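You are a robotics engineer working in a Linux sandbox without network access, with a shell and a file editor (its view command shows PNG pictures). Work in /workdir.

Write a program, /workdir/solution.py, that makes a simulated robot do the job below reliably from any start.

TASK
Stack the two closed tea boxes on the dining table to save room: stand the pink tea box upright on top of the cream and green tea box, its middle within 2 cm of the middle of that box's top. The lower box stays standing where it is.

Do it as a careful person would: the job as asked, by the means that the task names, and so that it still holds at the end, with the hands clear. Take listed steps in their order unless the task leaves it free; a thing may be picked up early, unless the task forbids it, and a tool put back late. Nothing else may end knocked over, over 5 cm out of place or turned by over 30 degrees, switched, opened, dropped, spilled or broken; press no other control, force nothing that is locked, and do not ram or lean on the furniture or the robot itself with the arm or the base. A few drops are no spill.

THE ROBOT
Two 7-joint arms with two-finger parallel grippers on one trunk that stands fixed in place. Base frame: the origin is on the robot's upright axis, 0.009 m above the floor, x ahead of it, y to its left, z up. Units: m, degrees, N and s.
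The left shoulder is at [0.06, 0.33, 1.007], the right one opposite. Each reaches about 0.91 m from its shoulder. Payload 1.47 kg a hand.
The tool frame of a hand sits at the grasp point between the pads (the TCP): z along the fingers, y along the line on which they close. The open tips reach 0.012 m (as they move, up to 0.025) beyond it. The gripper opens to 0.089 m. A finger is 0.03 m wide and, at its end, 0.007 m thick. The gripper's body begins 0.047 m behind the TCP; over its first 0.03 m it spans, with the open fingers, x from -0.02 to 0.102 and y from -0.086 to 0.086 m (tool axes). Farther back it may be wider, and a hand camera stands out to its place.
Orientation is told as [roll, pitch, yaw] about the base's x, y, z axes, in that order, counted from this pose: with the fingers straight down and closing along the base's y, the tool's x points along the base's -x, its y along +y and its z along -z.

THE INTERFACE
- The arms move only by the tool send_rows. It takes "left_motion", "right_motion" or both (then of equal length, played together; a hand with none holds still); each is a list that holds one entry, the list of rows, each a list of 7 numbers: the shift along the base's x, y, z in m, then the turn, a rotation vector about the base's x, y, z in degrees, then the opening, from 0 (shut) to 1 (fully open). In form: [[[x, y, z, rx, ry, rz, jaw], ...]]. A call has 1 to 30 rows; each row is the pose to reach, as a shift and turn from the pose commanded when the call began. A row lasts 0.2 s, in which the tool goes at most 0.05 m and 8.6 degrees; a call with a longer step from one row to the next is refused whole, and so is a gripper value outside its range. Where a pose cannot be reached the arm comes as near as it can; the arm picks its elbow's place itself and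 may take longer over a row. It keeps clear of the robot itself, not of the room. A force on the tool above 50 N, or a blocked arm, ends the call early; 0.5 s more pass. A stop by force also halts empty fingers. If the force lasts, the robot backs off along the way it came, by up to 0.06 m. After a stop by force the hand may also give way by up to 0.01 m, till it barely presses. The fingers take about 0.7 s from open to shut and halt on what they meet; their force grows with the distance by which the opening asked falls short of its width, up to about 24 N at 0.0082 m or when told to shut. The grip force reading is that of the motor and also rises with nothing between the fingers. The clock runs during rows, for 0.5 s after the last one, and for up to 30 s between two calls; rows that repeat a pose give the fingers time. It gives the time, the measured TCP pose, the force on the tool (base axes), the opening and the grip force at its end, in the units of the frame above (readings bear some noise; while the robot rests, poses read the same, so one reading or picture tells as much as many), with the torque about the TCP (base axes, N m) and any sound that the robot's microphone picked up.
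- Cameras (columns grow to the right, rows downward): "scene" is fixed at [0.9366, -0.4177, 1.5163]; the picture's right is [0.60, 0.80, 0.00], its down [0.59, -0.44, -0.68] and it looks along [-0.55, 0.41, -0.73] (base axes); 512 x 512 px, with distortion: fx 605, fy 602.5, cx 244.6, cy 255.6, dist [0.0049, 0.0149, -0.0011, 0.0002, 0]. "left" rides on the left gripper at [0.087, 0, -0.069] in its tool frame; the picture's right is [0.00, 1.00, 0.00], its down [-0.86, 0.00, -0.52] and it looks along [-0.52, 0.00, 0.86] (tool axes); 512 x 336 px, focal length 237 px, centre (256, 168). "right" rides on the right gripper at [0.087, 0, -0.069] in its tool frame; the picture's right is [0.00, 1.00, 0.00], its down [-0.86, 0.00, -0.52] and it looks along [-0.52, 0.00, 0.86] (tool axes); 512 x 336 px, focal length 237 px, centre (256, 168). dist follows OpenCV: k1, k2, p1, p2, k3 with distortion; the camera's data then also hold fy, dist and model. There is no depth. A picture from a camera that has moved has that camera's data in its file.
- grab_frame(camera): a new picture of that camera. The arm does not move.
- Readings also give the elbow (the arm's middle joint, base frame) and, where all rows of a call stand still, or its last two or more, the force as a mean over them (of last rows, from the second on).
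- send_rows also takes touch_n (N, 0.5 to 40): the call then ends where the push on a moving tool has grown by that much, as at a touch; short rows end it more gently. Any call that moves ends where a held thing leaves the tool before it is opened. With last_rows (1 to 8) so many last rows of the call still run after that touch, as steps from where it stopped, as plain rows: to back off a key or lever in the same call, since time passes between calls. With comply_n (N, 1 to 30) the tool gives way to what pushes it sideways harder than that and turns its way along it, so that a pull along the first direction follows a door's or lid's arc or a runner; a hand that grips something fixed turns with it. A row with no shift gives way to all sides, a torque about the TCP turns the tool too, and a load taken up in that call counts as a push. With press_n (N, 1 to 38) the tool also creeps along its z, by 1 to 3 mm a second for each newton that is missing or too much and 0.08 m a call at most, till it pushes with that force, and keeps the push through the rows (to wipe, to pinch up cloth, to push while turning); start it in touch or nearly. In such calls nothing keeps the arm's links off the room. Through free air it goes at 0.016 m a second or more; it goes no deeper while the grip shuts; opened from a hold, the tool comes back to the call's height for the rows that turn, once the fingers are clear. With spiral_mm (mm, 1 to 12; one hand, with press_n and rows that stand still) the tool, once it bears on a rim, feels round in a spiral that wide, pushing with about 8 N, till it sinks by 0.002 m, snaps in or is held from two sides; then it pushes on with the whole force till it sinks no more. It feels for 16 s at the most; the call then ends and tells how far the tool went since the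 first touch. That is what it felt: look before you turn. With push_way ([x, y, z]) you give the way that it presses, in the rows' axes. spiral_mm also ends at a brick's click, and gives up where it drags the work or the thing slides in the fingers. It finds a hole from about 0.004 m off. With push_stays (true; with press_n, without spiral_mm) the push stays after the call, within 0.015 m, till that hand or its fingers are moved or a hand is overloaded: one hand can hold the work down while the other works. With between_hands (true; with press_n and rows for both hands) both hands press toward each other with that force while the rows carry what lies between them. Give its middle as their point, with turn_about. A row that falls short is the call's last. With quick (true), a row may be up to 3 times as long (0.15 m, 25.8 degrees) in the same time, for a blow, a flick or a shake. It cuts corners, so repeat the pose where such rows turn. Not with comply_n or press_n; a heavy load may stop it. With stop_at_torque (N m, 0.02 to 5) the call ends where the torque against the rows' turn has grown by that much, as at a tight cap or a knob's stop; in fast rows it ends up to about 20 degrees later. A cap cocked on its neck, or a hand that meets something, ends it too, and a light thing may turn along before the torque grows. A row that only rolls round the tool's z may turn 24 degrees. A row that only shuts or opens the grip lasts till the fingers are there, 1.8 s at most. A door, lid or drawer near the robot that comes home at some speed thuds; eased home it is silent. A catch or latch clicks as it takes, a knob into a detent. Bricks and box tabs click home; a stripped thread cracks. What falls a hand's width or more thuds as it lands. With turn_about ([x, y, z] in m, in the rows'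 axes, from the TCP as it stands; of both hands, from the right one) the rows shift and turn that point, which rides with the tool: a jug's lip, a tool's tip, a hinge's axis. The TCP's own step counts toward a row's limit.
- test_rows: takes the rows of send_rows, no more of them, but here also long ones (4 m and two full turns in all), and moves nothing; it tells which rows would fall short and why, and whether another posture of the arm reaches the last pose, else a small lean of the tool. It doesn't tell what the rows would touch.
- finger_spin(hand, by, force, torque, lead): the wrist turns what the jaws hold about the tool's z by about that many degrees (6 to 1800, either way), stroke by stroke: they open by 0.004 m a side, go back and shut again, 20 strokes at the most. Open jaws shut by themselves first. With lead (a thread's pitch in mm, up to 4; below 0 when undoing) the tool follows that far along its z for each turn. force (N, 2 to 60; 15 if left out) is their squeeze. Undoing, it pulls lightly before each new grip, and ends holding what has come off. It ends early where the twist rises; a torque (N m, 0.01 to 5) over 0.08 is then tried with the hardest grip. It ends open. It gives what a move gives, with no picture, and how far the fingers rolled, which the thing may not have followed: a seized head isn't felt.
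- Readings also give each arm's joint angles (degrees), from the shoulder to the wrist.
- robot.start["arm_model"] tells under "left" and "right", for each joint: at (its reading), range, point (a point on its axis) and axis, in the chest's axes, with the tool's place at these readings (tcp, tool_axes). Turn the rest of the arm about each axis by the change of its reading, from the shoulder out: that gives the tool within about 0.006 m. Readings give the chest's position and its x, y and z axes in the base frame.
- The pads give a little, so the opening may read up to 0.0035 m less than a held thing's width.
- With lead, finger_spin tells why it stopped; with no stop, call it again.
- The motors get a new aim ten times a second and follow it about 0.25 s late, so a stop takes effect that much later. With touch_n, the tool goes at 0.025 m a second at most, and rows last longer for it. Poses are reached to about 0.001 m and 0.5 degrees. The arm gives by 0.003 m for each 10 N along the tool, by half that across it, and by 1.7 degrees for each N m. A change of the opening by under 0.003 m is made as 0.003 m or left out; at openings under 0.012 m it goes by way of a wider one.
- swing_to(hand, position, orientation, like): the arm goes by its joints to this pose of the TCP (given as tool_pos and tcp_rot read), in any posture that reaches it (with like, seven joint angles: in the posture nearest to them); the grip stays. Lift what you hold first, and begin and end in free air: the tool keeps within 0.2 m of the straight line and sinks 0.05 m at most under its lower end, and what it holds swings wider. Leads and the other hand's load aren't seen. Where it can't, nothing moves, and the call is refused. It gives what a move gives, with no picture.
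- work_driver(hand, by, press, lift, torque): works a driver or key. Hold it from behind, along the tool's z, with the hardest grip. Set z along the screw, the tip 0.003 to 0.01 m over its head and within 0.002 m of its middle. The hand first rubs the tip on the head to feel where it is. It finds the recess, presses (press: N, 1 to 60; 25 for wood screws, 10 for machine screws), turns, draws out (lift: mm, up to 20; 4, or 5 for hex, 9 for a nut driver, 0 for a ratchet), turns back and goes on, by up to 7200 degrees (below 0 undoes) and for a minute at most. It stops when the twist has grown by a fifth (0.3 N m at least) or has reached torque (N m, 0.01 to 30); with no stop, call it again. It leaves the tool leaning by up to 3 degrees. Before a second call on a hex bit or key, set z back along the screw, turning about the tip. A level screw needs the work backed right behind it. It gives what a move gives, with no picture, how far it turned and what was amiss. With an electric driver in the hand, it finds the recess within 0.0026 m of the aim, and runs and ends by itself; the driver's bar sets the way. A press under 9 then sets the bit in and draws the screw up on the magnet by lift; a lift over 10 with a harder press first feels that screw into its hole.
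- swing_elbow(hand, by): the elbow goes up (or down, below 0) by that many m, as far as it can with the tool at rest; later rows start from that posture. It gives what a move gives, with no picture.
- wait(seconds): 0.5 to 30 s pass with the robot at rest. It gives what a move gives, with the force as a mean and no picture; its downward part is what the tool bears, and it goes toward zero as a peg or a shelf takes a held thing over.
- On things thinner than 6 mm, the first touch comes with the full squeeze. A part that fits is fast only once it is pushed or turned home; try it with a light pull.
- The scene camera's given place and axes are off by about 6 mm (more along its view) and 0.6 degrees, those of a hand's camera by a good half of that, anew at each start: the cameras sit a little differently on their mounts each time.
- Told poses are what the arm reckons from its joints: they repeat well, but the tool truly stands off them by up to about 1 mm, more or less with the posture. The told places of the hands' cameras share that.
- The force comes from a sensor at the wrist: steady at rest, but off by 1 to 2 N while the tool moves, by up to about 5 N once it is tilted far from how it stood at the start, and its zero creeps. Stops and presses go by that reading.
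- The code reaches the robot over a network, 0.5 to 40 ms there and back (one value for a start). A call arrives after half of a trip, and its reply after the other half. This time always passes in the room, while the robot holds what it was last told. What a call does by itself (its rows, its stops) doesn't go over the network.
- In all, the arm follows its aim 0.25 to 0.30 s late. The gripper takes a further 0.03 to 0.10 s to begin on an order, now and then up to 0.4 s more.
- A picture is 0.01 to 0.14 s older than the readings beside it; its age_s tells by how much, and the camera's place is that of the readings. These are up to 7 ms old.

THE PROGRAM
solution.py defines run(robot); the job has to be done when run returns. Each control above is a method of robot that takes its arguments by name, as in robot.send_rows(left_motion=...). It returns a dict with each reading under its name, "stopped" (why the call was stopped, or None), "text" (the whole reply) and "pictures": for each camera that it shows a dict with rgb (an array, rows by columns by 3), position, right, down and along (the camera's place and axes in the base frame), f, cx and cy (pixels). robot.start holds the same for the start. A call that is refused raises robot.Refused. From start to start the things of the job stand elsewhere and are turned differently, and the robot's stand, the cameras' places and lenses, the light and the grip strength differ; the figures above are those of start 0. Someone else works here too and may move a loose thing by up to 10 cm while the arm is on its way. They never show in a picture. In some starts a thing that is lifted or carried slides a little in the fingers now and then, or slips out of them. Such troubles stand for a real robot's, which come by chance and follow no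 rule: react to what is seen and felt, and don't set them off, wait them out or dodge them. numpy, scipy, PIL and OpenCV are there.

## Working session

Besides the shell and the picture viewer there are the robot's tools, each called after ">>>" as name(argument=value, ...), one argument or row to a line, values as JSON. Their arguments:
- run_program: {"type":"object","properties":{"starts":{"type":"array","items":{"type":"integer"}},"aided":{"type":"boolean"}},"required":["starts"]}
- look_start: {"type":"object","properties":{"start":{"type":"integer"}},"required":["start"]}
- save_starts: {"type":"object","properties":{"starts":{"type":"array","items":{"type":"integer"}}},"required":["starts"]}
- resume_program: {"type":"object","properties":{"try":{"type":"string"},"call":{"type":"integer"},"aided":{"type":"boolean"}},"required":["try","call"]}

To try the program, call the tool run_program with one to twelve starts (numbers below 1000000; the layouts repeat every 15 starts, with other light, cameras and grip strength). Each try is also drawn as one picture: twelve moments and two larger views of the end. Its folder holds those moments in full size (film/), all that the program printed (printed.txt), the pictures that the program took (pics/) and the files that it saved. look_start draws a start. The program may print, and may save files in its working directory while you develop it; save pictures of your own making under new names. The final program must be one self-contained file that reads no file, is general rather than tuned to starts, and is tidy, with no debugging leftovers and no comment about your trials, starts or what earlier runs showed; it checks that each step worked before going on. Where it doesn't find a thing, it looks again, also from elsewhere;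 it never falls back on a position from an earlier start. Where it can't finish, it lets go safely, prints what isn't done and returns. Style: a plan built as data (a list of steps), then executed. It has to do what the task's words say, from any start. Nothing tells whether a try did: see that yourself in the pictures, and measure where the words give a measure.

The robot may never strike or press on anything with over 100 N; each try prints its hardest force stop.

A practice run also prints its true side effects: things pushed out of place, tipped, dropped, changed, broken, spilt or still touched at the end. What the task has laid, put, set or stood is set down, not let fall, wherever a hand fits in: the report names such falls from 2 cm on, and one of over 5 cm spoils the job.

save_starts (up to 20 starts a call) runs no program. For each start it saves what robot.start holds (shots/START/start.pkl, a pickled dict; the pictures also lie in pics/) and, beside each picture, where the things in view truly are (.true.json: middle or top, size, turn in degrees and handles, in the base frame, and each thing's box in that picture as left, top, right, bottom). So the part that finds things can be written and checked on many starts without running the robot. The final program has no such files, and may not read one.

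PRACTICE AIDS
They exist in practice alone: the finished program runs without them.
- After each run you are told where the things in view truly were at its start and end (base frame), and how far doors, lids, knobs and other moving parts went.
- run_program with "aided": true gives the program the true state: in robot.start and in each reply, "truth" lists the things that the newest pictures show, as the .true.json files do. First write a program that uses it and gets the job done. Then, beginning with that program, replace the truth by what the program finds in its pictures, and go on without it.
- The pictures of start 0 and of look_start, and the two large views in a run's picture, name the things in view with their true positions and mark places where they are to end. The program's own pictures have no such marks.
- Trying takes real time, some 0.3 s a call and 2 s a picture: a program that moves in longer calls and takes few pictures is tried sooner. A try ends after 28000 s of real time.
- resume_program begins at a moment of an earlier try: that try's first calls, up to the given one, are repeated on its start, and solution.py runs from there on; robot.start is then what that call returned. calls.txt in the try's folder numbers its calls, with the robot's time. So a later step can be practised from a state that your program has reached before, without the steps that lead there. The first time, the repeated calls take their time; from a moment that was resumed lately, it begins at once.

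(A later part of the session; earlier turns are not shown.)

>>> run_program(
  starts=[100,101,102,103,104,105,106,107,108,109,110,111],
)

```text
start 100: the program ran to its end; ended at 38 s after 37 calls; force stops 0; side effects: none; picture: runs/020_start100/film.png
truly, at the start (base frame, m): lotus tea box middle [0.561, 0.007, 0.797], turned -87.0 degrees; jasmine tea box middle [0.685, 0.052, 0.797], turned -103.0 degrees
truly, at the end (base frame, m): lotus tea box middle [0.686, 0.053, 0.907], turned -103.0 degrees; jasmine tea box middle [0.685, 0.052, 0.797], turned -103.0 degrees; chilli salt jar lid middle [0.874, 0.0, 0.825], turned -132.0 degrees; chilli salt jar middle [0.874, 0.0, 0.786], turned -132.0 degrees; tissue packet middle [0.776, -0.181, 0.762], turned -42.0 degrees; celadon tea cup middle [0.922, -0.125, 0.764], turned -132.0 degrees; celadon tea cup middle [0.97, -0.073, 0.764], turned -132.0 degrees
Done: the pink box stands on the green one, 1 mm from the middle of its top.

start 101: the program ran to its end; ended at 39 s after 37 calls; force stops 0; side effects: none; picture: runs/020_start101/film.png
truly, at the start (base frame, m): lotus tea box middle [0.661, -0.262, 0.789], turned -73.0 degrees; jasmine tea box middle [0.749, -0.027, 0.789], turned -55.0 degrees
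truly, at the end (base frame, m): lotus tea box middle [0.75, -0.027, 0.899], turned -12.0 degrees; jasmine tea box middle [0.749, -0.027, 0.789], turned -55.0 degrees; chilli salt jar lid middle [0.936, -0.175, 0.817], turned -142.0 degrees; chilli salt jar middle [0.936, -0.175, 0.778], turned -142.0 degrees; tissue packet middle [0.809, -0.338, 0.754], turned -52.0 degrees; wiping cloth middle [1.019, 0.09, 0.737], its own corners [[1.009, 0.233, 0.737], [0.878, 0.086, 0.737], [1.026, -0.047, 0.737], [1.157, 0.101, 0.737]], 100% lying open
Done: the pink box stands on the green one, 5 mm from the middle of its top.

start 102: the program ran to its end; ended at 38 s after 37 calls; force stops 0; side effects: none; picture: runs/020_start102/film.png
truly, at the start (base frame, m): lotus tea box middle [0.572, -0.077, 0.798], turned 49.0 degrees; jasmine tea box middle [0.757, 0.025, 0.798], turned 30.0 degrees
truly, at the end (base frame, m): lotus tea box middle [0.757, 0.025, 0.908], turned 30.0 degrees; jasmine tea box middle [0.757, 0.025, 0.798], turned 30.0 degrees; chilli salt jar lid middle [0.918, -0.087, 0.826], turned -142.0 degrees; chilli salt jar middle [0.918, -0.087, 0.787], turned -142.0 degrees; tissue packet middle [0.791, -0.25, 0.763], turned -52.0 degrees; celadon tea cup middle [0.944, -0.218, 0.765], turned -142.0 degrees; celadon tea cup middle [0.999, -0.175, 0.765], turned -142.0 degrees; wiping cloth middle [1.001, 0.178, 0.746], its own corners [[0.991, 0.321, 0.746], [0.86, 0.174, 0.746], [1.008, 0.041, 0.746], [1.139, 0.188, 0.746]], 100% lying open
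Done: the pink box stands on the green one, 1 mm from the middle of its top.

start 103: the program ran to its end; ended at 40 s after 37 calls; force stops 0; side effects: none; picture: runs/020_start103/film.png
truly, at the start (base frame, m): lotus tea box middle [0.621, 0.141, 0.804], turned 44.0 degrees; jasmine tea box middle [0.691, 0.223, 0.804], turned 147.0 degrees
truly, at the end (base frame, m): lotus tea box middle [0.692, 0.224, 0.914], turned -33.0 degrees; jasmine tea box middle [0.691, 0.223, 0.804], turned 147.0 degrees; chilli salt jar lid middle [0.938, 0.108, 0.832], turned -129.0 degrees; chilli salt jar middle [0.938, 0.108, 0.793], turned -129.0 degrees; wiping cloth middle [0.96, 0.385, 0.752], its own corners [[0.919, 0.522, 0.752], [0.825, 0.35, 0.752], [0.998, 0.253, 0.752], [1.093, 0.426, 0.752]], 100% lying open
Done: the pink box stands on the green one, 1 mm from the middle of its top.

start 104: the program ran to its end; ended at 42 s after 37 calls; force stops 0; side effects: none; picture: runs/020_start104/film.png
truly, at the start (base frame, m): lotus tea box middle [0.749, 0.19, 0.8], turned 34.0 degrees; jasmine tea box middle [0.66, -0.089, 0.8], turned 109.0 degrees
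truly, at the end (base frame, m): lotus tea box middle [0.661, -0.089, 0.91], turned -72.0 degrees; jasmine tea box middle [0.66, -0.088, 0.8], turned 109.0 degrees; tissue packet middle [0.806, -0.153, 0.765], turned -39.0 degrees; chilli salt jar lid middle [0.894, 0.034, 0.828], turned -129.0 degrees; chilli salt jar middle [0.894, 0.034, 0.789], turned -129.0 degrees; celadon tea cup middle [0.949, -0.089, 0.767], turned -129.0 degrees
Done: the pink box stands on the green one, 0 mm from the middle of its top.

start 105: the program ran to its end; ended at 39 s after 37 calls; force stops 0; side effects: none; picture: runs/020_start105/film.png
truly, at the start (base frame, m): lotus tea box middle [0.618, -0.166, 0.791], turned 120.0 degrees; jasmine tea box middle [0.761, -0.08, 0.791], turned -96.0 degrees
truly, at the end (base frame, m): lotus tea box middle [0.762, -0.082, 0.901], turned 173.0 degrees; jasmine tea box middle [0.761, -0.08, 0.791], turned -96.0 degrees; chilli salt jar lid middle [0.931, -0.098, 0.819], turned -141.0 degrees; chilli salt jar middle [0.931, -0.098, 0.78], turned -141.0 degrees; tissue packet middle [0.809, -0.263, 0.756], turned -51.0 degrees; celadon tea cup middle [0.961, -0.228, 0.758], turned -141.0 degrees; celadon tea cup middle [1.015, -0.184, 0.758], turned -141.0 degrees; celadon tea cup middle [1.006, -0.282, 0.758], turned -141.0 degrees
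Done: the pink box stands on the green one, 2 mm from the middle of its top.

start 106: the program ran to its end; ended at 37 s after 37 calls; force stops 0; side effects: none; picture: runs/020_start106/film.png
truly, at the start (base frame, m): lotus tea box middle [0.644, 0.012, 0.797], turned 102.0 degrees; jasmine tea box middle [0.799, 0.001, 0.797], turned 120.0 degrees
truly, at the end (base frame, m): lotus tea box middle [0.8, -0.001, 0.907], turned 119.0 degrees; jasmine tea box middle [0.799, 0.001, 0.797], turned 120.0 degrees; chilli salt jar lid middle [0.905, 0.016, 0.825], turned -135.0 degrees; chilli salt jar middle [0.905, 0.016, 0.786], turned -135.0 degrees; tissue packet middle [0.799, -0.161, 0.762], turned -45.0 degrees; celadon tea cup middle [0.947, -0.112, 0.764], turned -135.0 degrees; celadon tea cup middle [0.997, -0.062, 0.764], turned -135.0 degrees; celadon tea cup middle [0.997, -0.161, 0.764], turned -135.0 degrees; celadon tea cup middle [1.046, -0.112, 0.764], turned -135.0 degrees; wiping cloth middle [0.956, 0.289, 0.745], its own corners [[0.93, 0.429, 0.745], [0.817, 0.268, 0.745], [0.98, 0.154, 0.745], [1.092, 0.316, 0.745]], 100% lying open
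Done: the pink box stands on the green one, 2 mm from the middle of its top.

start 107: the program ran to its end; ended at 39 s after 37 calls; force stops 0; side effects: none; picture: runs/020_start107/film.png
truly, at the start (base frame, m): lotus tea box middle [0.714, -0.185, 0.802], turned -16.0 degrees; jasmine tea box middle [0.832, 0.023, 0.802], turned 143.0 degrees
truly, at the end (base frame, m): lotus tea box middle [0.834, 0.026, 0.912], turned -37.0 degrees; jasmine tea box middle [0.832, 0.022, 0.802], turned 143.0 degrees; chilli salt jar lid middle [0.918, -0.167, 0.83], turned -142.0 degrees; chilli salt jar middle [0.918, -0.167, 0.791], turned -142.0 degrees; wiping cloth middle [1.0, 0.098, 0.75], its own corners [[0.991, 0.241, 0.75], [0.86, 0.094, 0.75], [1.008, -0.039, 0.75], [1.139, 0.109, 0.75]], 100% lying open
Done: the pink box stands on the green one, 3 mm from the middle of its top.

start 108: the program ran to its end; ended at 40 s after 37 calls; force stops 0; side effects: none; picture: runs/020_start108/film.png
truly, at the start (base frame, m): lotus tea box middle [0.666, 0.102, 0.794], turned 170.0 degrees; jasmine tea box middle [0.806, 0.152, 0.794], turned -52.0 degrees
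truly, at the end (base frame, m): lotus tea box middle [0.805, 0.151, 0.904], turned 128.0 degrees; jasmine tea box middle [0.806, 0.152, 0.794], turned -52.0 degrees; chilli salt jar lid middle [0.917, 0.042, 0.822], turned -132.0 degrees; chilli salt jar middle [0.917, 0.042, 0.783], turned -132.0 degrees; wiping cloth middle [0.954, 0.317, 0.742], its own corners [[0.92, 0.457, 0.742], [0.816, 0.289, 0.742], [0.984, 0.184, 0.742], [1.088, 0.351, 0.742]], 100% lying open; celadon tea cup middle [1.012, -0.031, 0.761], turned -132.0 degrees; celadon tea cup middle [0.965, -0.083, 0.761], turned -132.0 degrees; tissue packet middle [0.819, -0.14, 0.759], turned -42.0 degrees
Done: the pink box stands on the green one, 2 mm from the middle of its top.

start 109: the program ran to its end; ended at 38 s after 37 calls; force stops 0; side effects: none; picture: runs/020_start109/film.png
truly, at the start (base frame, m): lotus tea box middle [0.804, -0.166, 0.802], turned -138.0 degrees; jasmine tea box middle [0.628, -0.149, 0.802], turned -178.0 degrees
truly, at the end (base frame, m): lotus tea box middle [0.629, -0.15, 0.912], turned -177.0 degrees; jasmine tea box middle [0.627, -0.149, 0.802], turned -178.0 degrees; tissue packet middle [0.816, -0.286, 0.767], turned -49.0 degrees; chilli salt jar lid middle [0.934, -0.118, 0.83], turned -139.0 degrees; chilli salt jar middle [0.934, -0.118, 0.791], turned -139.0 degrees
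Done: the pink box stands on the green one, 1 mm from the middle of its top.

start 110: the program ran to its end; ended at 37 s after 37 calls; force stops 0; side effects: none; picture: runs/020_start110/film.png
truly, at the start (base frame, m): lotus tea box middle [0.708, 0.06, 0.794], turned 157.0 degrees; jasmine tea box middle [0.634, -0.014, 0.794], turned -139.0 degrees
truly, at the end (base frame, m): lotus tea box middle [0.635, -0.014, 0.904], turned 162.0 degrees; jasmine tea box middle [0.634, -0.014, 0.794], turned -139.0 degrees; chilli salt jar lid middle [0.913, -0.016, 0.823], turned -136.0 degrees; tissue packet middle [0.805, -0.191, 0.759], turned -46.0 degrees; chilli salt jar middle [0.913, -0.016, 0.783], turned -136.0 degrees; celadon tea cup middle [0.954, -0.144, 0.762], turned -136.0 degrees
Done: the pink box stands on the green one, 1 mm from the middle of its top.

start 111: the program ran to its end; ended at 36 s after 37 calls; force stops 0; side effects: none; picture: runs/020_start111/film.png
truly, at the start (base frame, m): lotus tea box middle [0.572, -0.068, 0.795], turned -107.0 degrees; jasmine tea box middle [0.722, -0.133, 0.795], turned -41.0 degrees
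truly, at the end (base frame, m): lotus tea box middle [0.722, -0.132, 0.905], turned -116.0 degrees; jasmine tea box middle [0.722, -0.133, 0.795], turned -41.0 degrees; chilli salt jar lid middle [0.95, -0.084, 0.824], turned -137.0 degrees; tissue packet middle [0.837, -0.257, 0.76], turned -47.0 degrees; chilli salt jar middle [0.95, -0.084, 0.784], turned -137.0 degrees; celadon tea cup middle [0.987, -0.213, 0.763], turned -137.0 degrees; toothpick box middle [0.877, -0.438, 0.775], turned -117.0 degrees; celadon tea cup middle [1.039, -0.166, 0.763], turned -137.0 degrees
Done: the pink box stands on the green one, 1 mm from the middle of its top.
```

```bash
cd /workdir && for d in runs/020_*; do echo -n "$d: "; grep -h "held" $d/log.txt | sed -E 's/.*\] ([slr].*) slid/\1 |/' | tr -s ' ' | tr '\n' ';'; echo; done; cut -c1-190 runs/020_start101/log.txt | tail -22
```

```text
runs/020_start100: s0.58 l0.63 r0.67 | [-2.1 0.1 -1. ] 0.9 ;s0.68 l0.66 r0.66 | [ 0.5 -0.4 -1.4] 1.1 ;s0.68 l0.68 r0.69 | [ 0.7 -0.4 -0.9] 1.4 ;
runs/020_start101: s0.69 l0.70 r0.75 | [ 1.6 -0.8 0.6] 0.5 ;s0.60 l0.69 r0.79 | [ 3. -0.7 -0.5] 3.3 ;s0.54 l0.66 r0.77 | [ 0.1 -0.8 1.2] 1.3 ;
runs/020_start102: s0.69 l0.73 r0.71 | [ 1.6 -0.8 -5.4] 1.3 ;s0.76 l0.75 r0.69 | [ 1.4 -0.7 -2.5] 2.1 ;s0.76 l0.67 r0.72 | [0.3 0.1 0.1] 0.6 ;
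runs/020_start103: s0.72 l0.64 r0.75 | [-0.8 -0.3 -0.5] 1.0 ;s0.82 l0.59 r0.83 | [-0.3 -0.4 1.4] 0.9 ;s0.79 l0.63 r0.80 | [0.7 0.5 0.9] 0.9 ;
runs/020_start104: s0.63 l0.72 r0.68 | [ 0.4 0.1 -1.4] 0.7 ;s0.71 l0.64 r0.74 | [1.3 1.7 2.2] 0.1 ;s0.68 l0.67 r0.75 | [-0. 0.4 0.1] 0.6 ;
runs/020_start105: s0.66 l0.68 r0.57 | [-0.1 -1.1 -0.6] 0.5 ;s0.73 l0.61 r0.63 | [-0.1 1.2 -0.2] 0.4 ;s0.70 l0.59 r0.68 | [ 0.4 -0.5 -0.8] 0.1 ;
runs/020_start106: s0.73 l0.81 r0.66 | [ 0.5 0.4 -0.8] 0.4 ;s0.76 l0.84 r0.71 | [0.9 0.5 0.2] 0.5 ;s0.87 l0.79 r0.69 | [ 0.1 -0.6 -0.7] 0.5 ;
runs/020_start107: s0.70 l0.79 r0.60 | [ 0.2 -1.9 0.7] 1.0 ;s0.64 l0.85 r0.71 | [ 0.2 -0.4 -2.6] 0.5 ;s0.61 l0.85 r0.75 | [ 0.1 -0.2 1.4] 0.4 ;
runs/020_start108: s0.74 l0.65 r0.67 | [-0.5 1.9 -0.3] 1.4 ;s0.67 l0.69 r0.76 | [-0.1 0.6 -0.3] 0.6 ;s0.70 l0.73 r0.76 | [-0.3 -0.6 0.1] 1.6 ;
runs/020_start109: s0.75 l0.68 r0.69 | [-0.2 0.6 -0.6] 1.2 ;s0.63 l0.69 r0.72 | [-0.1 0.1 -1.5] 1.1 ;s0.64 l0.76 r0.79 | [-0.3 -0.7 -1.4] 1.9 ;
runs/020_start110: s0.66 l0.69 r0.64 | [-0.7 0.1 -2.4] 0.5 ;s0.67 l0.73 r0.57 | [-0.5 1. 1.4] 0.7 ;s0.64 l0.69 r0.60 | [ 0.6 -1.4 -2.4] 1.1 ;
runs/020_start111: s0.58 l0.73 r0.63 | [-0.4 0. -0.9] 0.6 ;s0.70 l0.70 r0.66 | [ 2. -0.9 -2.6] 0.9 ;s0.68 l0.75 r0.65 | [0.4 0.5 0.8] 0.3 ;
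[14.9] hover over the pink box ok=True cpu=0.0 right [ 0.6572 -0.237   0.9335] rpy [180.  -40.1 -72.8] w 0.0888 0.1 [0.4, -0.3, -0.6]
     saw green [ 0.7574 -0.0281  0.7834] rpy [  0.    0.  123.6] s0.71 l0.72 
     saw pink [ 0.6626 -0.2625  0.7872] rpy [  0.    0.  107.3] s0.86 l0.75 r0.97 
[14.9] look at both boxes from near by ok=True cpu=0.6 right [ 0.6572 -0.237   0.9335] rpy [180.  -40.1 -72.8] w 0.0888 0.1 [0.4, -0.3, -0.6]
     saw pink [ 0.6623 -0.2621  0.7885] rpy [  0.    0.  107.4] s0.80 l0.67 r0.81 
[19.8] reach round the pink box ok=True cpu=0.3 right [ 0.6613 -0.2563  0.8222] rpy [180.  -40.1 -72.8] w 0.0888 0.0 [0.5, -0.3, -0.7]
[22.6] grip the pink box ok=True cpu=0.0 right [ 0.6613 -0.2557  0.8222] rpy [180.  -40.  -72.7] w 0.0524 10.7 [0.2, -0.1, 0.3]
     held True [ 0.6644 -0.2624  0.9327] rpy [  0.2  -0.5 107.3] s0.69 l0.70 r0.75 slid [ 1.6 -0.8  0.6] 0.5 
     saw green [ 0.756  -0.0266  0.7854] rpy [  0.    0.  123.8] s0.73 l0.71 
[24.7] lift the pink box ok=True cpu=0.7 right [ 0.661 -0.256  0.967] rpy [180.  -40.  -72.7] w 0.0524 10.6 [0.4, -0.3, -1.4]
     held True [ 0.759  -0.0276  0.9352] rpy [ -0.4   3.4 169. ] s0.60 l0.69 r0.79 slid [ 3.  -0.7 -0.5] 3.3 
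     saw green [ 0.7555 -0.0267  0.7857] rpy [  0.    0.  124.1] s0.74 l0.66 
[28.0] carry the pink box over its goal ok=True cpu=0.8 right [ 0.7485 -0.0268  0.9699] rpy [-179.7  -40.6  -11.7] w 0.0524 10.6 [0.8, -1.0, -1.3]
     ! 32.8 [ 0.7476 -0.0259  0.9329] [ 0.6 -0.7 -1.5] ['stopped in row 8 (right hand): the force on the tool changed by as much as was asked']
     held True [ 0.7559 -0.0273  0.8988] rpy [ -0.1   0.9 168.6] s0.54 l0.66 r0.77 slid [ 0.1 -0.8  1.2] 1.3 
     saw green [ 0.7559 -0.0265  0.7858] rpy [  0.   0. 124.] s0.72 l0.74 
[32.8] set the pink box down ok=True cpu=0.7 right [ 0.7476 -0.0259  0.9329] rpy [179.9 -36.8 -12. ] w 0.0524 11.1 [0.6, -0.7, -1.5]
[37.3] let go and clear the hand ok=True cpu=0.0 right [ 0.7287 -0.0217  1.0518] rpy [179.9 -36.8 -12.5] w 0.0888 0.0 [0.9, -0.5, -1.1]
     saw green [ 0.7562 -0.0263  0.7858] rpy [  0.    0.  124.1] s0.70 l0.75 
     saw pink [ 0.7518 -0.027   0.8976] rpy [ -0.    0.  167.9] s0.76 l0.79 r0.92 
[38.8] check the result ok=True cpu=0.5 right [ 0.729 -0.022  1.052] rpy [179.9 -36.9 -12.5] w 0.0888 0.1 [0.4, -0.6, -0.7]
Done: the pink box stands on the green one, 5 mm from the middle of its top.
```

View /workdir/runs/020_start101/film.png

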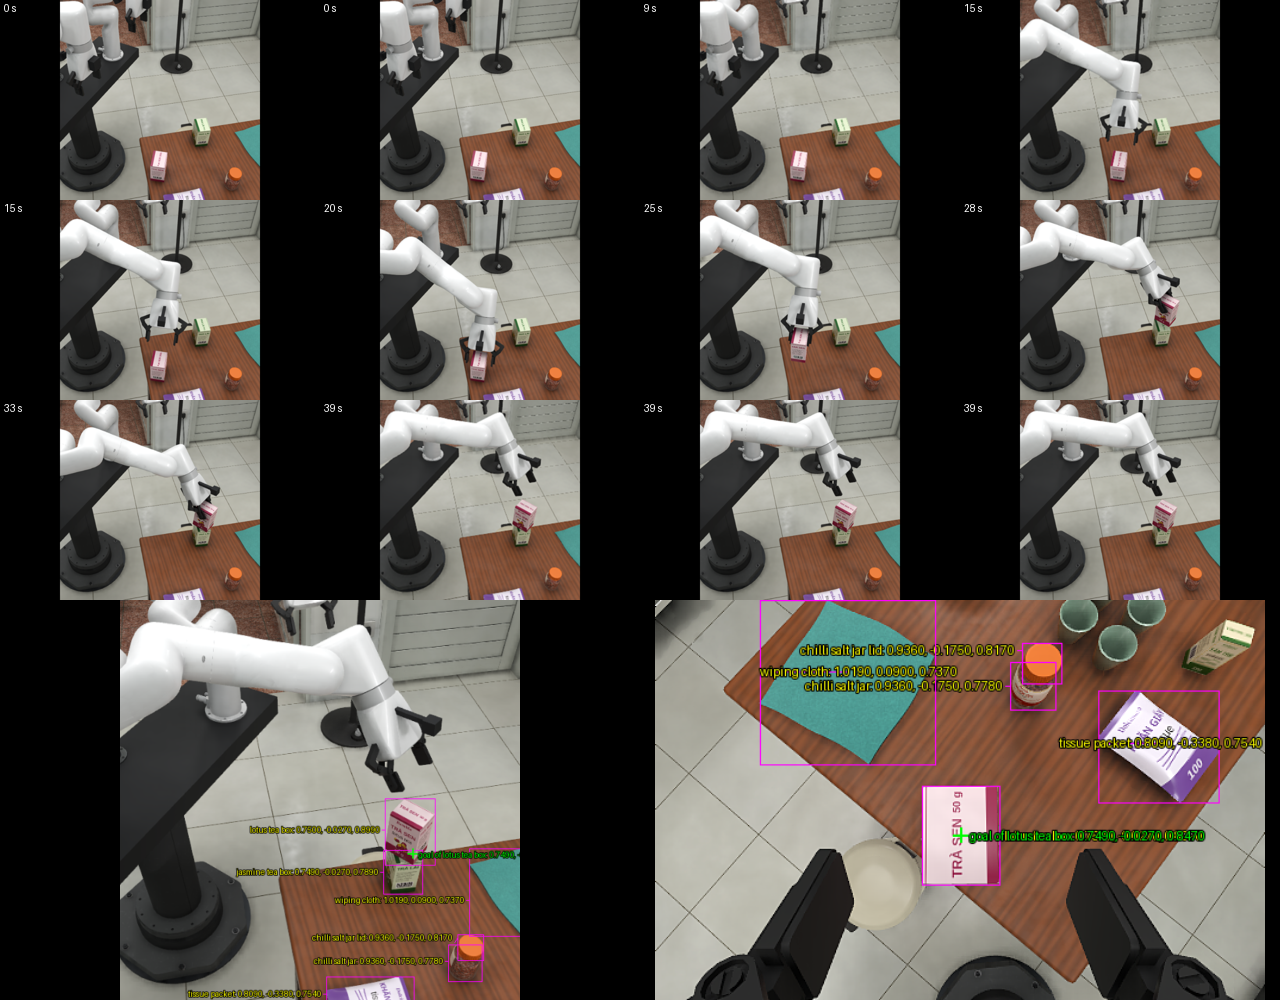

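>>> run_program(
  starts=[1207,2318,3429,4540,5651,6762,7873,8984,10095,21196,32297,43398],
)

```text
start 1207: the program ran to its end; ended at 38 s after 37 calls; force stops 0; side effects: none; picture: runs/021_start1207/film.png
truly, at the start (base frame, m): lotus tea box middle [0.564, 0.417, 0.79], turned -108.0 degrees; jasmine tea box middle [0.501, 0.716, 0.79], turned 174.0 degrees; chilli salt jar lid middle [0.599, 0.687, 0.818], turned -85.0 degrees; tissue packet middle [0.666, 0.492, 0.755], turned 5.0 degrees; chilli salt jar middle [0.599, 0.687, 0.779], turned -85.0 degrees
truly, at the end (base frame, m): lotus tea box middle [0.499, 0.717, 0.9], turned 175.0 degrees; jasmine tea box middle [0.501, 0.716, 0.79], turned 174.0 degrees; chilli salt jar lid middle [0.599, 0.687, 0.818], turned -85.0 degrees; chilli salt jar middle [0.599, 0.687, 0.779], turned -85.0 degrees; wiping cloth middle [0.422, 0.901, 0.738], its own corners [[0.297, 0.971, 0.738], [0.349, 0.782, 0.738], [0.541, 0.833, 0.738], [0.489, 1.023, 0.738]], 100% lying open; celadon tea cup middle [0.718, 0.707, 0.757], turned -85.0 degrees; celadon tea cup middle [0.724, 0.637, 0.757], turned -85.0 degrees; banana middle [0.666, 0.929, 0.753]; tissue packet middle [0.666, 0.492, 0.755], turned 5.0 degrees; celadon tea cup middle [0.787, 0.713, 0.757], turned -85.0 degrees; celadon tea cup middle [0.793, 0.643, 0.757], turned -85.0 degrees
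Done: the pink box stands on the green one, 1 mm from the middle of its top.

start 2318: the program ran to its end; ended at 38 s after 37 calls; force stops 0; side effects: none; picture: runs/021_start2318/film.png
truly, at the start (base frame, m): lotus tea box middle [0.515, -0.016, 0.805], turned 127.0 degrees; jasmine tea box middle [0.671, 0.085, 0.805], turned 121.0 degrees
truly, at the end (base frame, m): lotus tea box middle [0.672, 0.084, 0.915], turned 120.0 degrees; jasmine tea box middle [0.671, 0.085, 0.805], turned 121.0 degrees; chilli salt jar lid middle [0.883, 0.001, 0.833], turned -132.0 degrees; chilli salt jar middle [0.883, 0.001, 0.794], turned -132.0 degrees; tissue packet middle [0.786, -0.181, 0.77], turned -42.0 degrees; wiping cloth middle [0.92, 0.276, 0.753], its own corners [[0.886, 0.415, 0.753], [0.782, 0.248, 0.753], [0.95, 0.143, 0.753], [1.054, 0.31, 0.753]], 100% lying open
Done: the pink box stands on the green one, 0 mm from the middle of its top.

start 3429: the program ran to its end; ended at 37 s after 37 calls; force stops 0; side effects: none; picture: runs/021_start3429/film.png
truly, at the start (base frame, m): lotus tea box middle [0.827, -0.041, 0.789], turned 7.0 degrees; jasmine tea box middle [0.766, -0.151, 0.789], turned -24.0 degrees
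truly, at the end (base frame, m): lotus tea box middle [0.768, -0.151, 0.899], turned -22.0 degrees; jasmine tea box middle [0.766, -0.151, 0.789], turned -24.0 degrees; chilli salt jar lid middle [0.953, -0.058, 0.818], turned -136.0 degrees; tissue packet middle [0.843, -0.233, 0.754], turned -46.0 degrees; chilli salt jar middle [0.953, -0.058, 0.778], turned -136.0 degrees; celadon tea cup middle [0.992, -0.186, 0.757], turned -136.0 degrees; toothpick box middle [0.897, -0.402, 0.769], turned -116.0 degrees; celadon tea cup middle [1.043, -0.138, 0.757], turned -136.0 degrees; celadon tea cup middle [1.041, -0.237, 0.757], turned -136.0 degrees
Done: the pink box stands on the green one, 2 mm from the middle of its top.

start 4540: the program ran to its end; ended at 36 s after 37 calls; force stops 0; side effects: none; picture: runs/021_start4540/film.png
truly, at the start (base frame, m): lotus tea box middle [0.561, 0.007, 0.798], turned -87.0 degrees; jasmine tea box middle [0.685, 0.052, 0.798], turned -103.0 degrees
truly, at the end (base frame, m): lotus tea box middle [0.685, 0.053, 0.908], turned -104.0 degrees; jasmine tea box middle [0.685, 0.052, 0.798], turned -103.0 degrees; chilli salt jar lid middle [0.874, 0.0, 0.827], turned -132.0 degrees; chilli salt jar middle [0.874, 0.0, 0.787], turned -132.0 degrees; tissue packet middle [0.776, -0.181, 0.763], turned -42.0 degrees; celadon tea cup middle [0.922, -0.125, 0.765], turned -132.0 degrees; celadon tea cup middle [0.97, -0.073, 0.765], turned -132.0 degrees
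Done: the pink box stands on the green one, 0 mm from the middle of its top.

start 5651: the program ran to its end; ended at 35 s after 37 calls; force stops 0; side effects: none; picture: runs/021_start5651/film.png
truly, at the start (base frame, m): lotus tea box middle [0.661, -0.262, 0.8], turned -73.0 degrees; jasmine tea box middle [0.749, -0.027, 0.8], turned -55.0 degrees
truly, at the end (base frame, m): lotus tea box middle [0.749, -0.027, 0.91], turned -11.0 degrees; jasmine tea box middle [0.749, -0.027, 0.8], turned -55.0 degrees; chilli salt jar lid middle [0.936, -0.175, 0.829], turned -142.0 degrees; chilli salt jar middle [0.936, -0.175, 0.789], turned -142.0 degrees; tissue packet middle [0.809, -0.338, 0.765], turned -52.0 degrees; wiping cloth middle [1.019, 0.09, 0.748], its own corners [[1.009, 0.233, 0.748], [0.878, 0.086, 0.748], [1.026, -0.047, 0.748], [1.157, 0.101, 0.748]], 100% lying open
Done: the pink box stands on the green one, 2 mm from the middle of its top.

start 6762: the program ran to its end; ended at 36 s after 37 calls; force stops 0; side effects: none; picture: runs/021_start6762/film.png
truly, at the start (base frame, m): lotus tea box middle [0.572, -0.077, 0.789], turned 49.0 degrees; jasmine tea box middle [0.757, 0.025, 0.789], turned 30.0 degrees
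truly, at the end (base frame, m): lotus tea box middle [0.758, 0.024, 0.899], turned 30.0 degrees; jasmine tea box middle [0.756, 0.024, 0.789], turned 31.0 degrees; chilli salt jar lid middle [0.918, -0.087, 0.818], turned -142.0 degrees; chilli salt jar middle [0.918, -0.087, 0.778], turned -142.0 degrees; tissue packet middle [0.791, -0.25, 0.754], turned -52.0 degrees; celadon tea cup middle [0.944, -0.218, 0.757], turned -142.0 degrees; celadon tea cup middle [0.999, -0.175, 0.757], turned -142.0 degrees; wiping cloth middle [1.001, 0.178, 0.737], its own corners [[0.991, 0.321, 0.737], [0.86, 0.174, 0.737], [1.008, 0.041, 0.737], [1.139, 0.188, 0.737]], 100% lying open
Done: the pink box stands on the green one, 2 mm from the middle of its top.

start 7873: the program ran to its end; ended at 40 s after 37 calls; force stops 0; side effects: none; picture: runs/021_start7873/film.png
truly, at the start (base frame, m): lotus tea box middle [0.621, 0.141, 0.787], turned 44.0 degrees; jasmine tea box middle [0.691, 0.223, 0.787], turned 147.0 degrees
truly, at the end (base frame, m): lotus tea box middle [0.691, 0.221, 0.897], turned -33.0 degrees; jasmine tea box middle [0.691, 0.223, 0.787], turned 147.0 degrees; chilli salt jar lid middle [0.938, 0.108, 0.816], turned -129.0 degrees; chilli salt jar middle [0.938, 0.108, 0.776], turned -129.0 degrees; wiping cloth middle [0.96, 0.385, 0.735], its own corners [[0.919, 0.522, 0.735], [0.824, 0.35, 0.735], [0.998, 0.253, 0.735], [1.093, 0.426, 0.735]], 100% lying open
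Done: the pink box stands on the green one, 2 mm from the middle of its top.

start 8984: the program ran to its end; ended at 41 s after 37 calls; force stops 0; side effects: none; picture: runs/021_start8984/film.png
truly, at the start (base frame, m): lotus tea box middle [0.749, 0.19, 0.799], turned 34.0 degrees; jasmine tea box middle [0.66, -0.089, 0.799], turned 109.0 degrees
truly, at the end (base frame, m): lotus tea box middle [0.66, -0.092, 0.909], turned -71.0 degrees; jasmine tea box middle [0.66, -0.089, 0.799], turned 109.0 degrees; tissue packet middle [0.806, -0.153, 0.764], turned -39.0 degrees; chilli salt jar lid middle [0.894, 0.034, 0.827], turned -129.0 degrees; chilli salt jar middle [0.894, 0.034, 0.788], turned -129.0 degrees; celadon tea cup middle [0.949, -0.089, 0.766], turned -129.0 degrees
Done: the pink box stands on the green one, 2 mm from the middle of its top.

start 10095: the program ran to its end; ended at 40 s after 37 calls; force stops 0; side effects: none; picture: runs/021_start10095/film.png
truly, at the start (base frame, m): lotus tea box middle [0.618, -0.166, 0.794], turned 120.0 degrees; jasmine tea box middle [0.761, -0.08, 0.794], turned -96.0 degrees
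truly, at the end (base frame, m): lotus tea box middle [0.762, -0.078, 0.904], turned 159.0 degrees; jasmine tea box middle [0.761, -0.08, 0.794], turned -96.0 degrees; chilli salt jar lid middle [0.931, -0.098, 0.823], turned -141.0 degrees; chilli salt jar middle [0.931, -0.098, 0.783], turned -141.0 degrees; tissue packet middle [0.809, -0.263, 0.759], turned -51.0 degrees; celadon tea cup middle [0.961, -0.228, 0.762], turned -141.0 degrees; celadon tea cup middle [1.015, -0.184, 0.762], turned -141.0 degrees
Done: the pink box stands on the green one, 2 mm from the middle of its top.

start 21196: the program ran to its end; ended at 37 s after 37 calls; force stops 0; side effects: none; picture: runs/021_start21196/film.png
truly, at the start (base frame, m): lotus tea box middle [0.644, 0.012, 0.786], turned 102.0 degrees; jasmine tea box middle [0.799, 0.001, 0.786], turned 120.0 degrees
truly, at the end (base frame, m): lotus tea box middle [0.798, 0.0, 0.896], turned 119.0 degrees; jasmine tea box middle [0.799, 0.0, 0.786], turned 120.0 degrees; chilli salt jar lid middle [0.905, 0.016, 0.815], turned -135.0 degrees; chilli salt jar middle [0.905, 0.016, 0.775], turned -135.0 degrees; tissue packet middle [0.799, -0.161, 0.751], turned -45.0 degrees; celadon tea cup middle [0.947, -0.112, 0.754], turned -135.0 degrees; celadon tea cup middle [0.997, -0.062, 0.754], turned -135.0 degrees; celadon tea cup middle [0.997, -0.161, 0.754], turned -135.0 degrees; celadon tea cup middle [1.046, -0.112, 0.754], turned -135.0 degrees; wiping cloth middle [0.956, 0.289, 0.734], its own corners [[0.93, 0.429, 0.734], [0.817, 0.268, 0.734], [0.98, 0.154, 0.734], [1.092, 0.316, 0.734]], 100% lying open
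Done: the pink box stands on the green one, 2 mm from the middle of its top.

start 32297: the program ran to its end; ended at 38 s after 37 calls; force stops 0; side effects: none; picture: runs/021_start32297/film.png
truly, at the start (base frame, m): lotus tea box middle [0.714, -0.185, 0.805], turned -16.0 degrees; jasmine tea box middle [0.832, 0.023, 0.805], turned 143.0 degrees
truly, at the end (base frame, m): lotus tea box middle [0.834, 0.026, 0.915], turned -37.0 degrees; jasmine tea box middle [0.833, 0.023, 0.805], turned 142.0 degrees; chilli salt jar lid middle [0.918, -0.167, 0.833], turned -142.0 degrees; chilli salt jar middle [0.918, -0.167, 0.794], turned -142.0 degrees; wiping cloth middle [1.0, 0.098, 0.753], its own corners [[0.991, 0.241, 0.753], [0.86, 0.094, 0.753], [1.008, -0.039, 0.753], [1.139, 0.109, 0.753]], 100% lying open
Done: the pink box stands on the green one, 3 mm from the middle of its top.

start 43398: the program ran to its end; ended at 40 s after 37 calls; force stops 0; side effects: none; picture: runs/021_start43398/film.png
truly, at the start (base frame, m): lotus tea box middle [0.666, 0.102, 0.792], turned 170.0 degrees; jasmine tea box middle [0.806, 0.152, 0.792], turned -52.0 degrees
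truly, at the end (base frame, m): lotus tea box middle [0.805, 0.152, 0.902], turned 128.0 degrees; jasmine tea box middle [0.806, 0.151, 0.792], turned -52.0 degrees; chilli salt jar lid middle [0.917, 0.042, 0.821], turned -132.0 degrees; chilli salt jar middle [0.917, 0.042, 0.781], turned -132.0 degrees; wiping cloth middle [0.954, 0.317, 0.74], its own corners [[0.92, 0.457, 0.74], [0.816, 0.289, 0.74], [0.984, 0.184, 0.74], [1.088, 0.351, 0.74]], 100% lying open; celadon tea cup middle [1.012, -0.031, 0.76], turned -132.0 degrees; celadon tea cup middle [0.965, -0.083, 0.76], turned -132.0 degrees; tissue packet middle [0.819, -0.14, 0.757], turned -42.0 degrees
Done: the pink box stands on the green one, 2 mm from the middle of its top.
```

>>> run_program(
  starts=[41,42,43,44,45,46,47,48,49,50,51,35],
)

```text
start 41: the program ran to its end; ended at 38 s after 37 calls; force stops 0; side effects: none; picture: runs/022_start41/film.png
truly, at the start (base frame, m): lotus tea box middle [0.661, -0.262, 0.785], turned -73.0 degrees; jasmine tea box middle [0.749, -0.027, 0.785], turned -55.0 degrees
truly, at the end (base frame, m): lotus tea box middle [0.75, -0.025, 0.895], turned 5.0 degrees; jasmine tea box middle [0.749, -0.027, 0.785], turned -55.0 degrees; chilli salt jar lid middle [0.936, -0.175, 0.814], turned -142.0 degrees; chilli salt jar middle [0.936, -0.175, 0.774], turned -142.0 degrees; tissue packet middle [0.809, -0.338, 0.75], turned -52.0 degrees; wiping cloth middle [1.019, 0.09, 0.733], its own corners [[1.009, 0.233, 0.733], [0.878, 0.086, 0.733], [1.026, -0.047, 0.733], [1.157, 0.101, 0.733]], 100% lying open
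Done: the pink box stands on the green one, 2 mm from the middle of its top.

start 42: the program ran to its end; ended at 38 s after 37 calls; force stops 0; side effects: none; picture: runs/022_start42/film.png
truly, at the start (base frame, m): lotus tea box middle [0.572, -0.077, 0.794], turned 49.0 degrees; jasmine tea box middle [0.757, 0.025, 0.794], turned 30.0 degrees
truly, at the end (base frame, m): lotus tea box middle [0.757, 0.026, 0.904], turned 30.0 degrees; jasmine tea box middle [0.757, 0.025, 0.794], turned 31.0 degrees; chilli salt jar lid middle [0.918, -0.087, 0.823], turned -142.0 degrees; chilli salt jar middle [0.918, -0.087, 0.783], turned -142.0 degrees; tissue packet middle [0.791, -0.25, 0.759], turned -52.0 degrees; celadon tea cup middle [0.944, -0.218, 0.762], turned -142.0 degrees; celadon tea cup middle [0.999, -0.175, 0.762], turned -142.0 degrees; wiping cloth middle [1.001, 0.178, 0.742], its own corners [[0.991, 0.321, 0.742], [0.86, 0.174, 0.742], [1.008, 0.041, 0.742], [1.139, 0.188, 0.742]], 100% lying open
Done: the pink box stands on the green one, 1 mm from the middle of its top.

start 43: the program ran to its end; ended at 40 s after 37 calls; force stops 0; side effects: none; picture: runs/022_start43/film.png
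truly, at the start (base frame, m): lotus tea box middle [0.621, 0.141, 0.8], turned 44.0 degrees; jasmine tea box middle [0.691, 0.223, 0.8], turned 147.0 degrees
truly, at the end (base frame, m): lotus tea box middle [0.692, 0.222, 0.91], turned -33.0 degrees; jasmine tea box middle [0.691, 0.223, 0.8], turned 147.0 degrees; chilli salt jar lid middle [0.938, 0.108, 0.829], turned -129.0 degrees; chilli salt jar middle [0.938, 0.108, 0.789], turned -129.0 degrees; wiping cloth middle [0.96, 0.385, 0.748], its own corners [[0.919, 0.522, 0.748], [0.824, 0.35, 0.748], [0.998, 0.253, 0.748], [1.093, 0.426, 0.748]], 100% lying open
Done: the pink box stands on the green one, 1 mm from the middle of its top.

start 44: the program ran to its end; ended at 37 s after 37 calls; force stops 0; side effects: none; picture: runs/022_start44/film.png
truly, at the start (base frame, m): lotus tea box middle [0.749, 0.19, 0.797], turned 34.0 degrees; jasmine tea box middle [0.66, -0.089, 0.797], turned 109.0 degrees
truly, at the end (base frame, m): lotus tea box middle [0.66, -0.088, 0.907], turned -71.0 degrees; jasmine tea box middle [0.66, -0.089, 0.797], turned 109.0 degrees; tissue packet middle [0.806, -0.153, 0.762], turned -39.0 degrees; chilli salt jar lid middle [0.894, 0.034, 0.826], turned -129.0 degrees; chilli salt jar middle [0.894, 0.034, 0.786], turned -129.0 degrees; celadon tea cup middle [0.949, -0.089, 0.765], turned -129.0 degrees
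Done: the pink box stands on the green one, 2 mm from the middle of its top.

start 45: the program ran to its end; ended at 46 s after 38 calls; force stops 0; side effects: none; picture: runs/022_start45/film.png
truly, at the start (base frame, m): lotus tea box middle [0.618, -0.166, 0.796], turned 120.0 degrees; jasmine tea box middle [0.761, -0.08, 0.796], turned -96.0 degrees
truly, at the end (base frame, m): lotus tea box middle [0.761, -0.081, 0.906], turned 157.0 degrees; jasmine tea box middle [0.76, -0.079, 0.796], turned -96.0 degrees; chilli salt jar lid middle [0.931, -0.098, 0.824], turned -141.0 degrees; chilli salt jar middle [0.931, -0.098, 0.785], turned -141.0 degrees; tissue packet middle [0.809, -0.263, 0.761], turned -51.0 degrees; celadon tea cup middle [0.961, -0.228, 0.763], turned -141.0 degrees; celadon tea cup middle [1.015, -0.184, 0.763], turned -141.0 degrees; celadon tea cup middle [1.006, -0.282, 0.763], turned -141.0 degrees
Done: the pink box stands on the green one, 0 mm from the middle of its top.

start 46: the program ran to its end; ended at 37 s after 37 calls; force stops 0; side effects: none; picture: runs/022_start46/film.png
truly, at the start (base frame, m): lotus tea box middle [0.644, 0.012, 0.802], turned 102.0 degrees; jasmine tea box middle [0.799, 0.001, 0.802], turned 120.0 degrees
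truly, at the end (base frame, m): lotus tea box middle [0.803, 0.001, 0.912], turned 119.0 degrees; jasmine tea box middle [0.799, 0.001, 0.802], turned 120.0 degrees; chilli salt jar lid middle [0.905, 0.016, 0.831], turned -135.0 degrees; chilli salt jar middle [0.905, 0.016, 0.791], turned -135.0 degrees; tissue packet middle [0.799, -0.161, 0.767], turned -45.0 degrees; celadon tea cup middle [0.947, -0.112, 0.769], turned -135.0 degrees; celadon tea cup middle [0.997, -0.062, 0.769], turned -135.0 degrees; celadon tea cup middle [0.997, -0.161, 0.769], turned -135.0 degrees; celadon tea cup middle [1.046, -0.112, 0.769], turned -135.0 degrees; wiping cloth middle [0.956, 0.289, 0.75], its own corners [[0.93, 0.429, 0.75], [0.817, 0.268, 0.75], [0.98, 0.154, 0.75], [1.092, 0.316, 0.75]], 100% lying open
Done: the pink box stands on the green one, 4 mm from the middle of its top.

start 47: the program ran to its end; ended at 35 s after 37 calls; force stops 0; side effects: none; picture: runs/022_start47/film.png
truly, at the start (base frame, m): lotus tea box middle [0.714, -0.185, 0.802], turned -16.0 degrees; jasmine tea box middle [0.832, 0.023, 0.802], turned 143.0 degrees
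truly, at the end (base frame, m): lotus tea box middle [0.834, 0.025, 0.912], turned -38.0 degrees; jasmine tea box middle [0.832, 0.023, 0.802], turned 143.0 degrees; chilli salt jar lid middle [0.918, -0.167, 0.831], turned -142.0 degrees; chilli salt jar middle [0.918, -0.167, 0.791], turned -142.0 degrees; wiping cloth middle [1.0, 0.098, 0.75], its own corners [[0.991, 0.241, 0.75], [0.86, 0.094, 0.75], [1.008, -0.039, 0.75], [1.139, 0.109, 0.75]], 100% lying open
Done: the pink box stands on the green one, 3 mm from the middle of its top.

start 48: the program ran to its end; ended at 52 s after 54 calls; force stops 0; side effects: none; picture: runs/022_start48/film.png
truly, at the start (base frame, m): lotus tea box middle [0.666, 0.102, 0.799], turned 170.0 degrees; jasmine tea box middle [0.806, 0.152, 0.799], turned -52.0 degrees
truly, at the end (base frame, m): lotus tea box middle [0.805, 0.152, 0.909], turned 128.0 degrees; jasmine tea box middle [0.806, 0.152, 0.799], turned -52.0 degrees; chilli salt jar lid middle [0.917, 0.042, 0.828], turned -132.0 degrees; chilli salt jar middle [0.917, 0.042, 0.788], turned -132.0 degrees; wiping cloth middle [0.954, 0.317, 0.747], its own corners [[0.92, 0.457, 0.747], [0.816, 0.289, 0.747], [0.984, 0.184, 0.747], [1.088, 0.351, 0.747]], 100% lying open; celadon tea cup middle [1.012, -0.031, 0.767], turned -132.0 degrees; celadon tea cup middle [0.965, -0.083, 0.767], turned -132.0 degrees; tissue packet middle [0.819, -0.14, 0.764], turned -42.0 degrees
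Could not lift the pink box: the pink box is not in the fingers.
Done: the pink box stands on the green one, 1 mm from the middle of its top.

start 49: the program ran to its end; ended at 40 s after 37 calls; force stops 0; side effects: none; picture: runs/022_start49/film.png
truly, at the start (base frame, m): lotus tea box middle [0.804, -0.166, 0.801], turned -138.0 degrees; jasmine tea box middle [0.628, -0.149, 0.801], turned -178.0 degrees
truly, at the end (base frame, m): lotus tea box middle [0.628, -0.148, 0.911], turned -180.0 degrees; jasmine tea box middle [0.628, -0.149, 0.801], turned -178.0 degrees; tissue packet middle [0.816, -0.286, 0.766], turned -49.0 degrees; chilli salt jar lid middle [0.934, -0.118, 0.829], turned -139.0 degrees; chilli salt jar middle [0.934, -0.118, 0.79], turned -139.0 degrees
Done: the pink box stands on the green one, 1 mm from the middle of its top.

start 50: the program ran to its end; ended at 78 s after 88 calls; force stops 0; side effects: none; picture: runs/022_start50/film.png
truly, at the start (base frame, m): lotus tea box middle [0.708, 0.06, 0.803], turned 157.0 degrees; jasmine tea box middle [0.634, -0.014, 0.803], turned -139.0 degrees
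truly, at the end (base frame, m): lotus tea box middle [0.635, -0.013, 0.913], turned 160.0 degrees; jasmine tea box middle [0.635, -0.014, 0.803], turned -139.0 degrees; chilli salt jar lid middle [0.913, -0.016, 0.831], turned -136.0 degrees; tissue packet middle [0.805, -0.191, 0.768], turned -46.0 degrees; chilli salt jar middle [0.913, -0.016, 0.792], turned -136.0 degrees
Could not lift the pink box: the pink box is not in the fingers.
Could not lift the pink box: the pink box is not in the fingers.
Could not lift the pink box: the pink box is not in the fingers.
Done: the pink box stands on the green one, 1 mm from the middle of its top.

start 51: the program ran to its end; ended at 35 s after 37 calls; force stops 0; side effects: none; picture: runs/022_start51/film.png
truly, at the start (base frame, m): lotus tea box middle [0.572, -0.068, 0.793], turned -107.0 degrees; jasmine tea box middle [0.722, -0.133, 0.793], turned -41.0 degrees
truly, at the end (base frame, m): lotus tea box middle [0.722, -0.131, 0.903], turned -117.0 degrees; jasmine tea box middle [0.722, -0.133, 0.793], turned -41.0 degrees; chilli salt jar lid middle [0.95, -0.084, 0.822], turned -137.0 degrees; tissue packet middle [0.837, -0.257, 0.758], turned -47.0 degrees; chilli salt jar middle [0.95, -0.084, 0.782], turned -137.0 degrees; celadon tea cup middle [0.987, -0.213, 0.761], turned -137.0 degrees; toothpick box middle [0.877, -0.438, 0.773], turned -117.0 degrees; celadon tea cup middle [1.039, -0.166, 0.761], turned -137.0 degrees
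Done: the pink box stands on the green one, 2 mm from the middle of its top.

start 35: the program ran to its end; ended at 35 s after 37 calls; force stops 0; side effects: none; picture: runs/022_start35/film.png
truly, at the start (base frame, m): lotus tea box middle [0.708, 0.06, 0.794], turned 157.0 degrees; jasmine tea box middle [0.634, -0.014, 0.794], turned -139.0 degrees
truly, at the end (base frame, m): lotus tea box middle [0.635, -0.013, 0.904], turned 160.0 degrees; jasmine tea box middle [0.635, -0.014, 0.794], turned -139.0 degrees; chilli salt jar lid middle [0.913, -0.016, 0.823], turned -136.0 degrees; tissue packet middle [0.805, -0.191, 0.759], turned -46.0 degrees; chilli salt jar middle [0.913, -0.016, 0.783], turned -136.0 degrees
Done: the pink box stands on the green one, 1 mm from the middle of its top.
```

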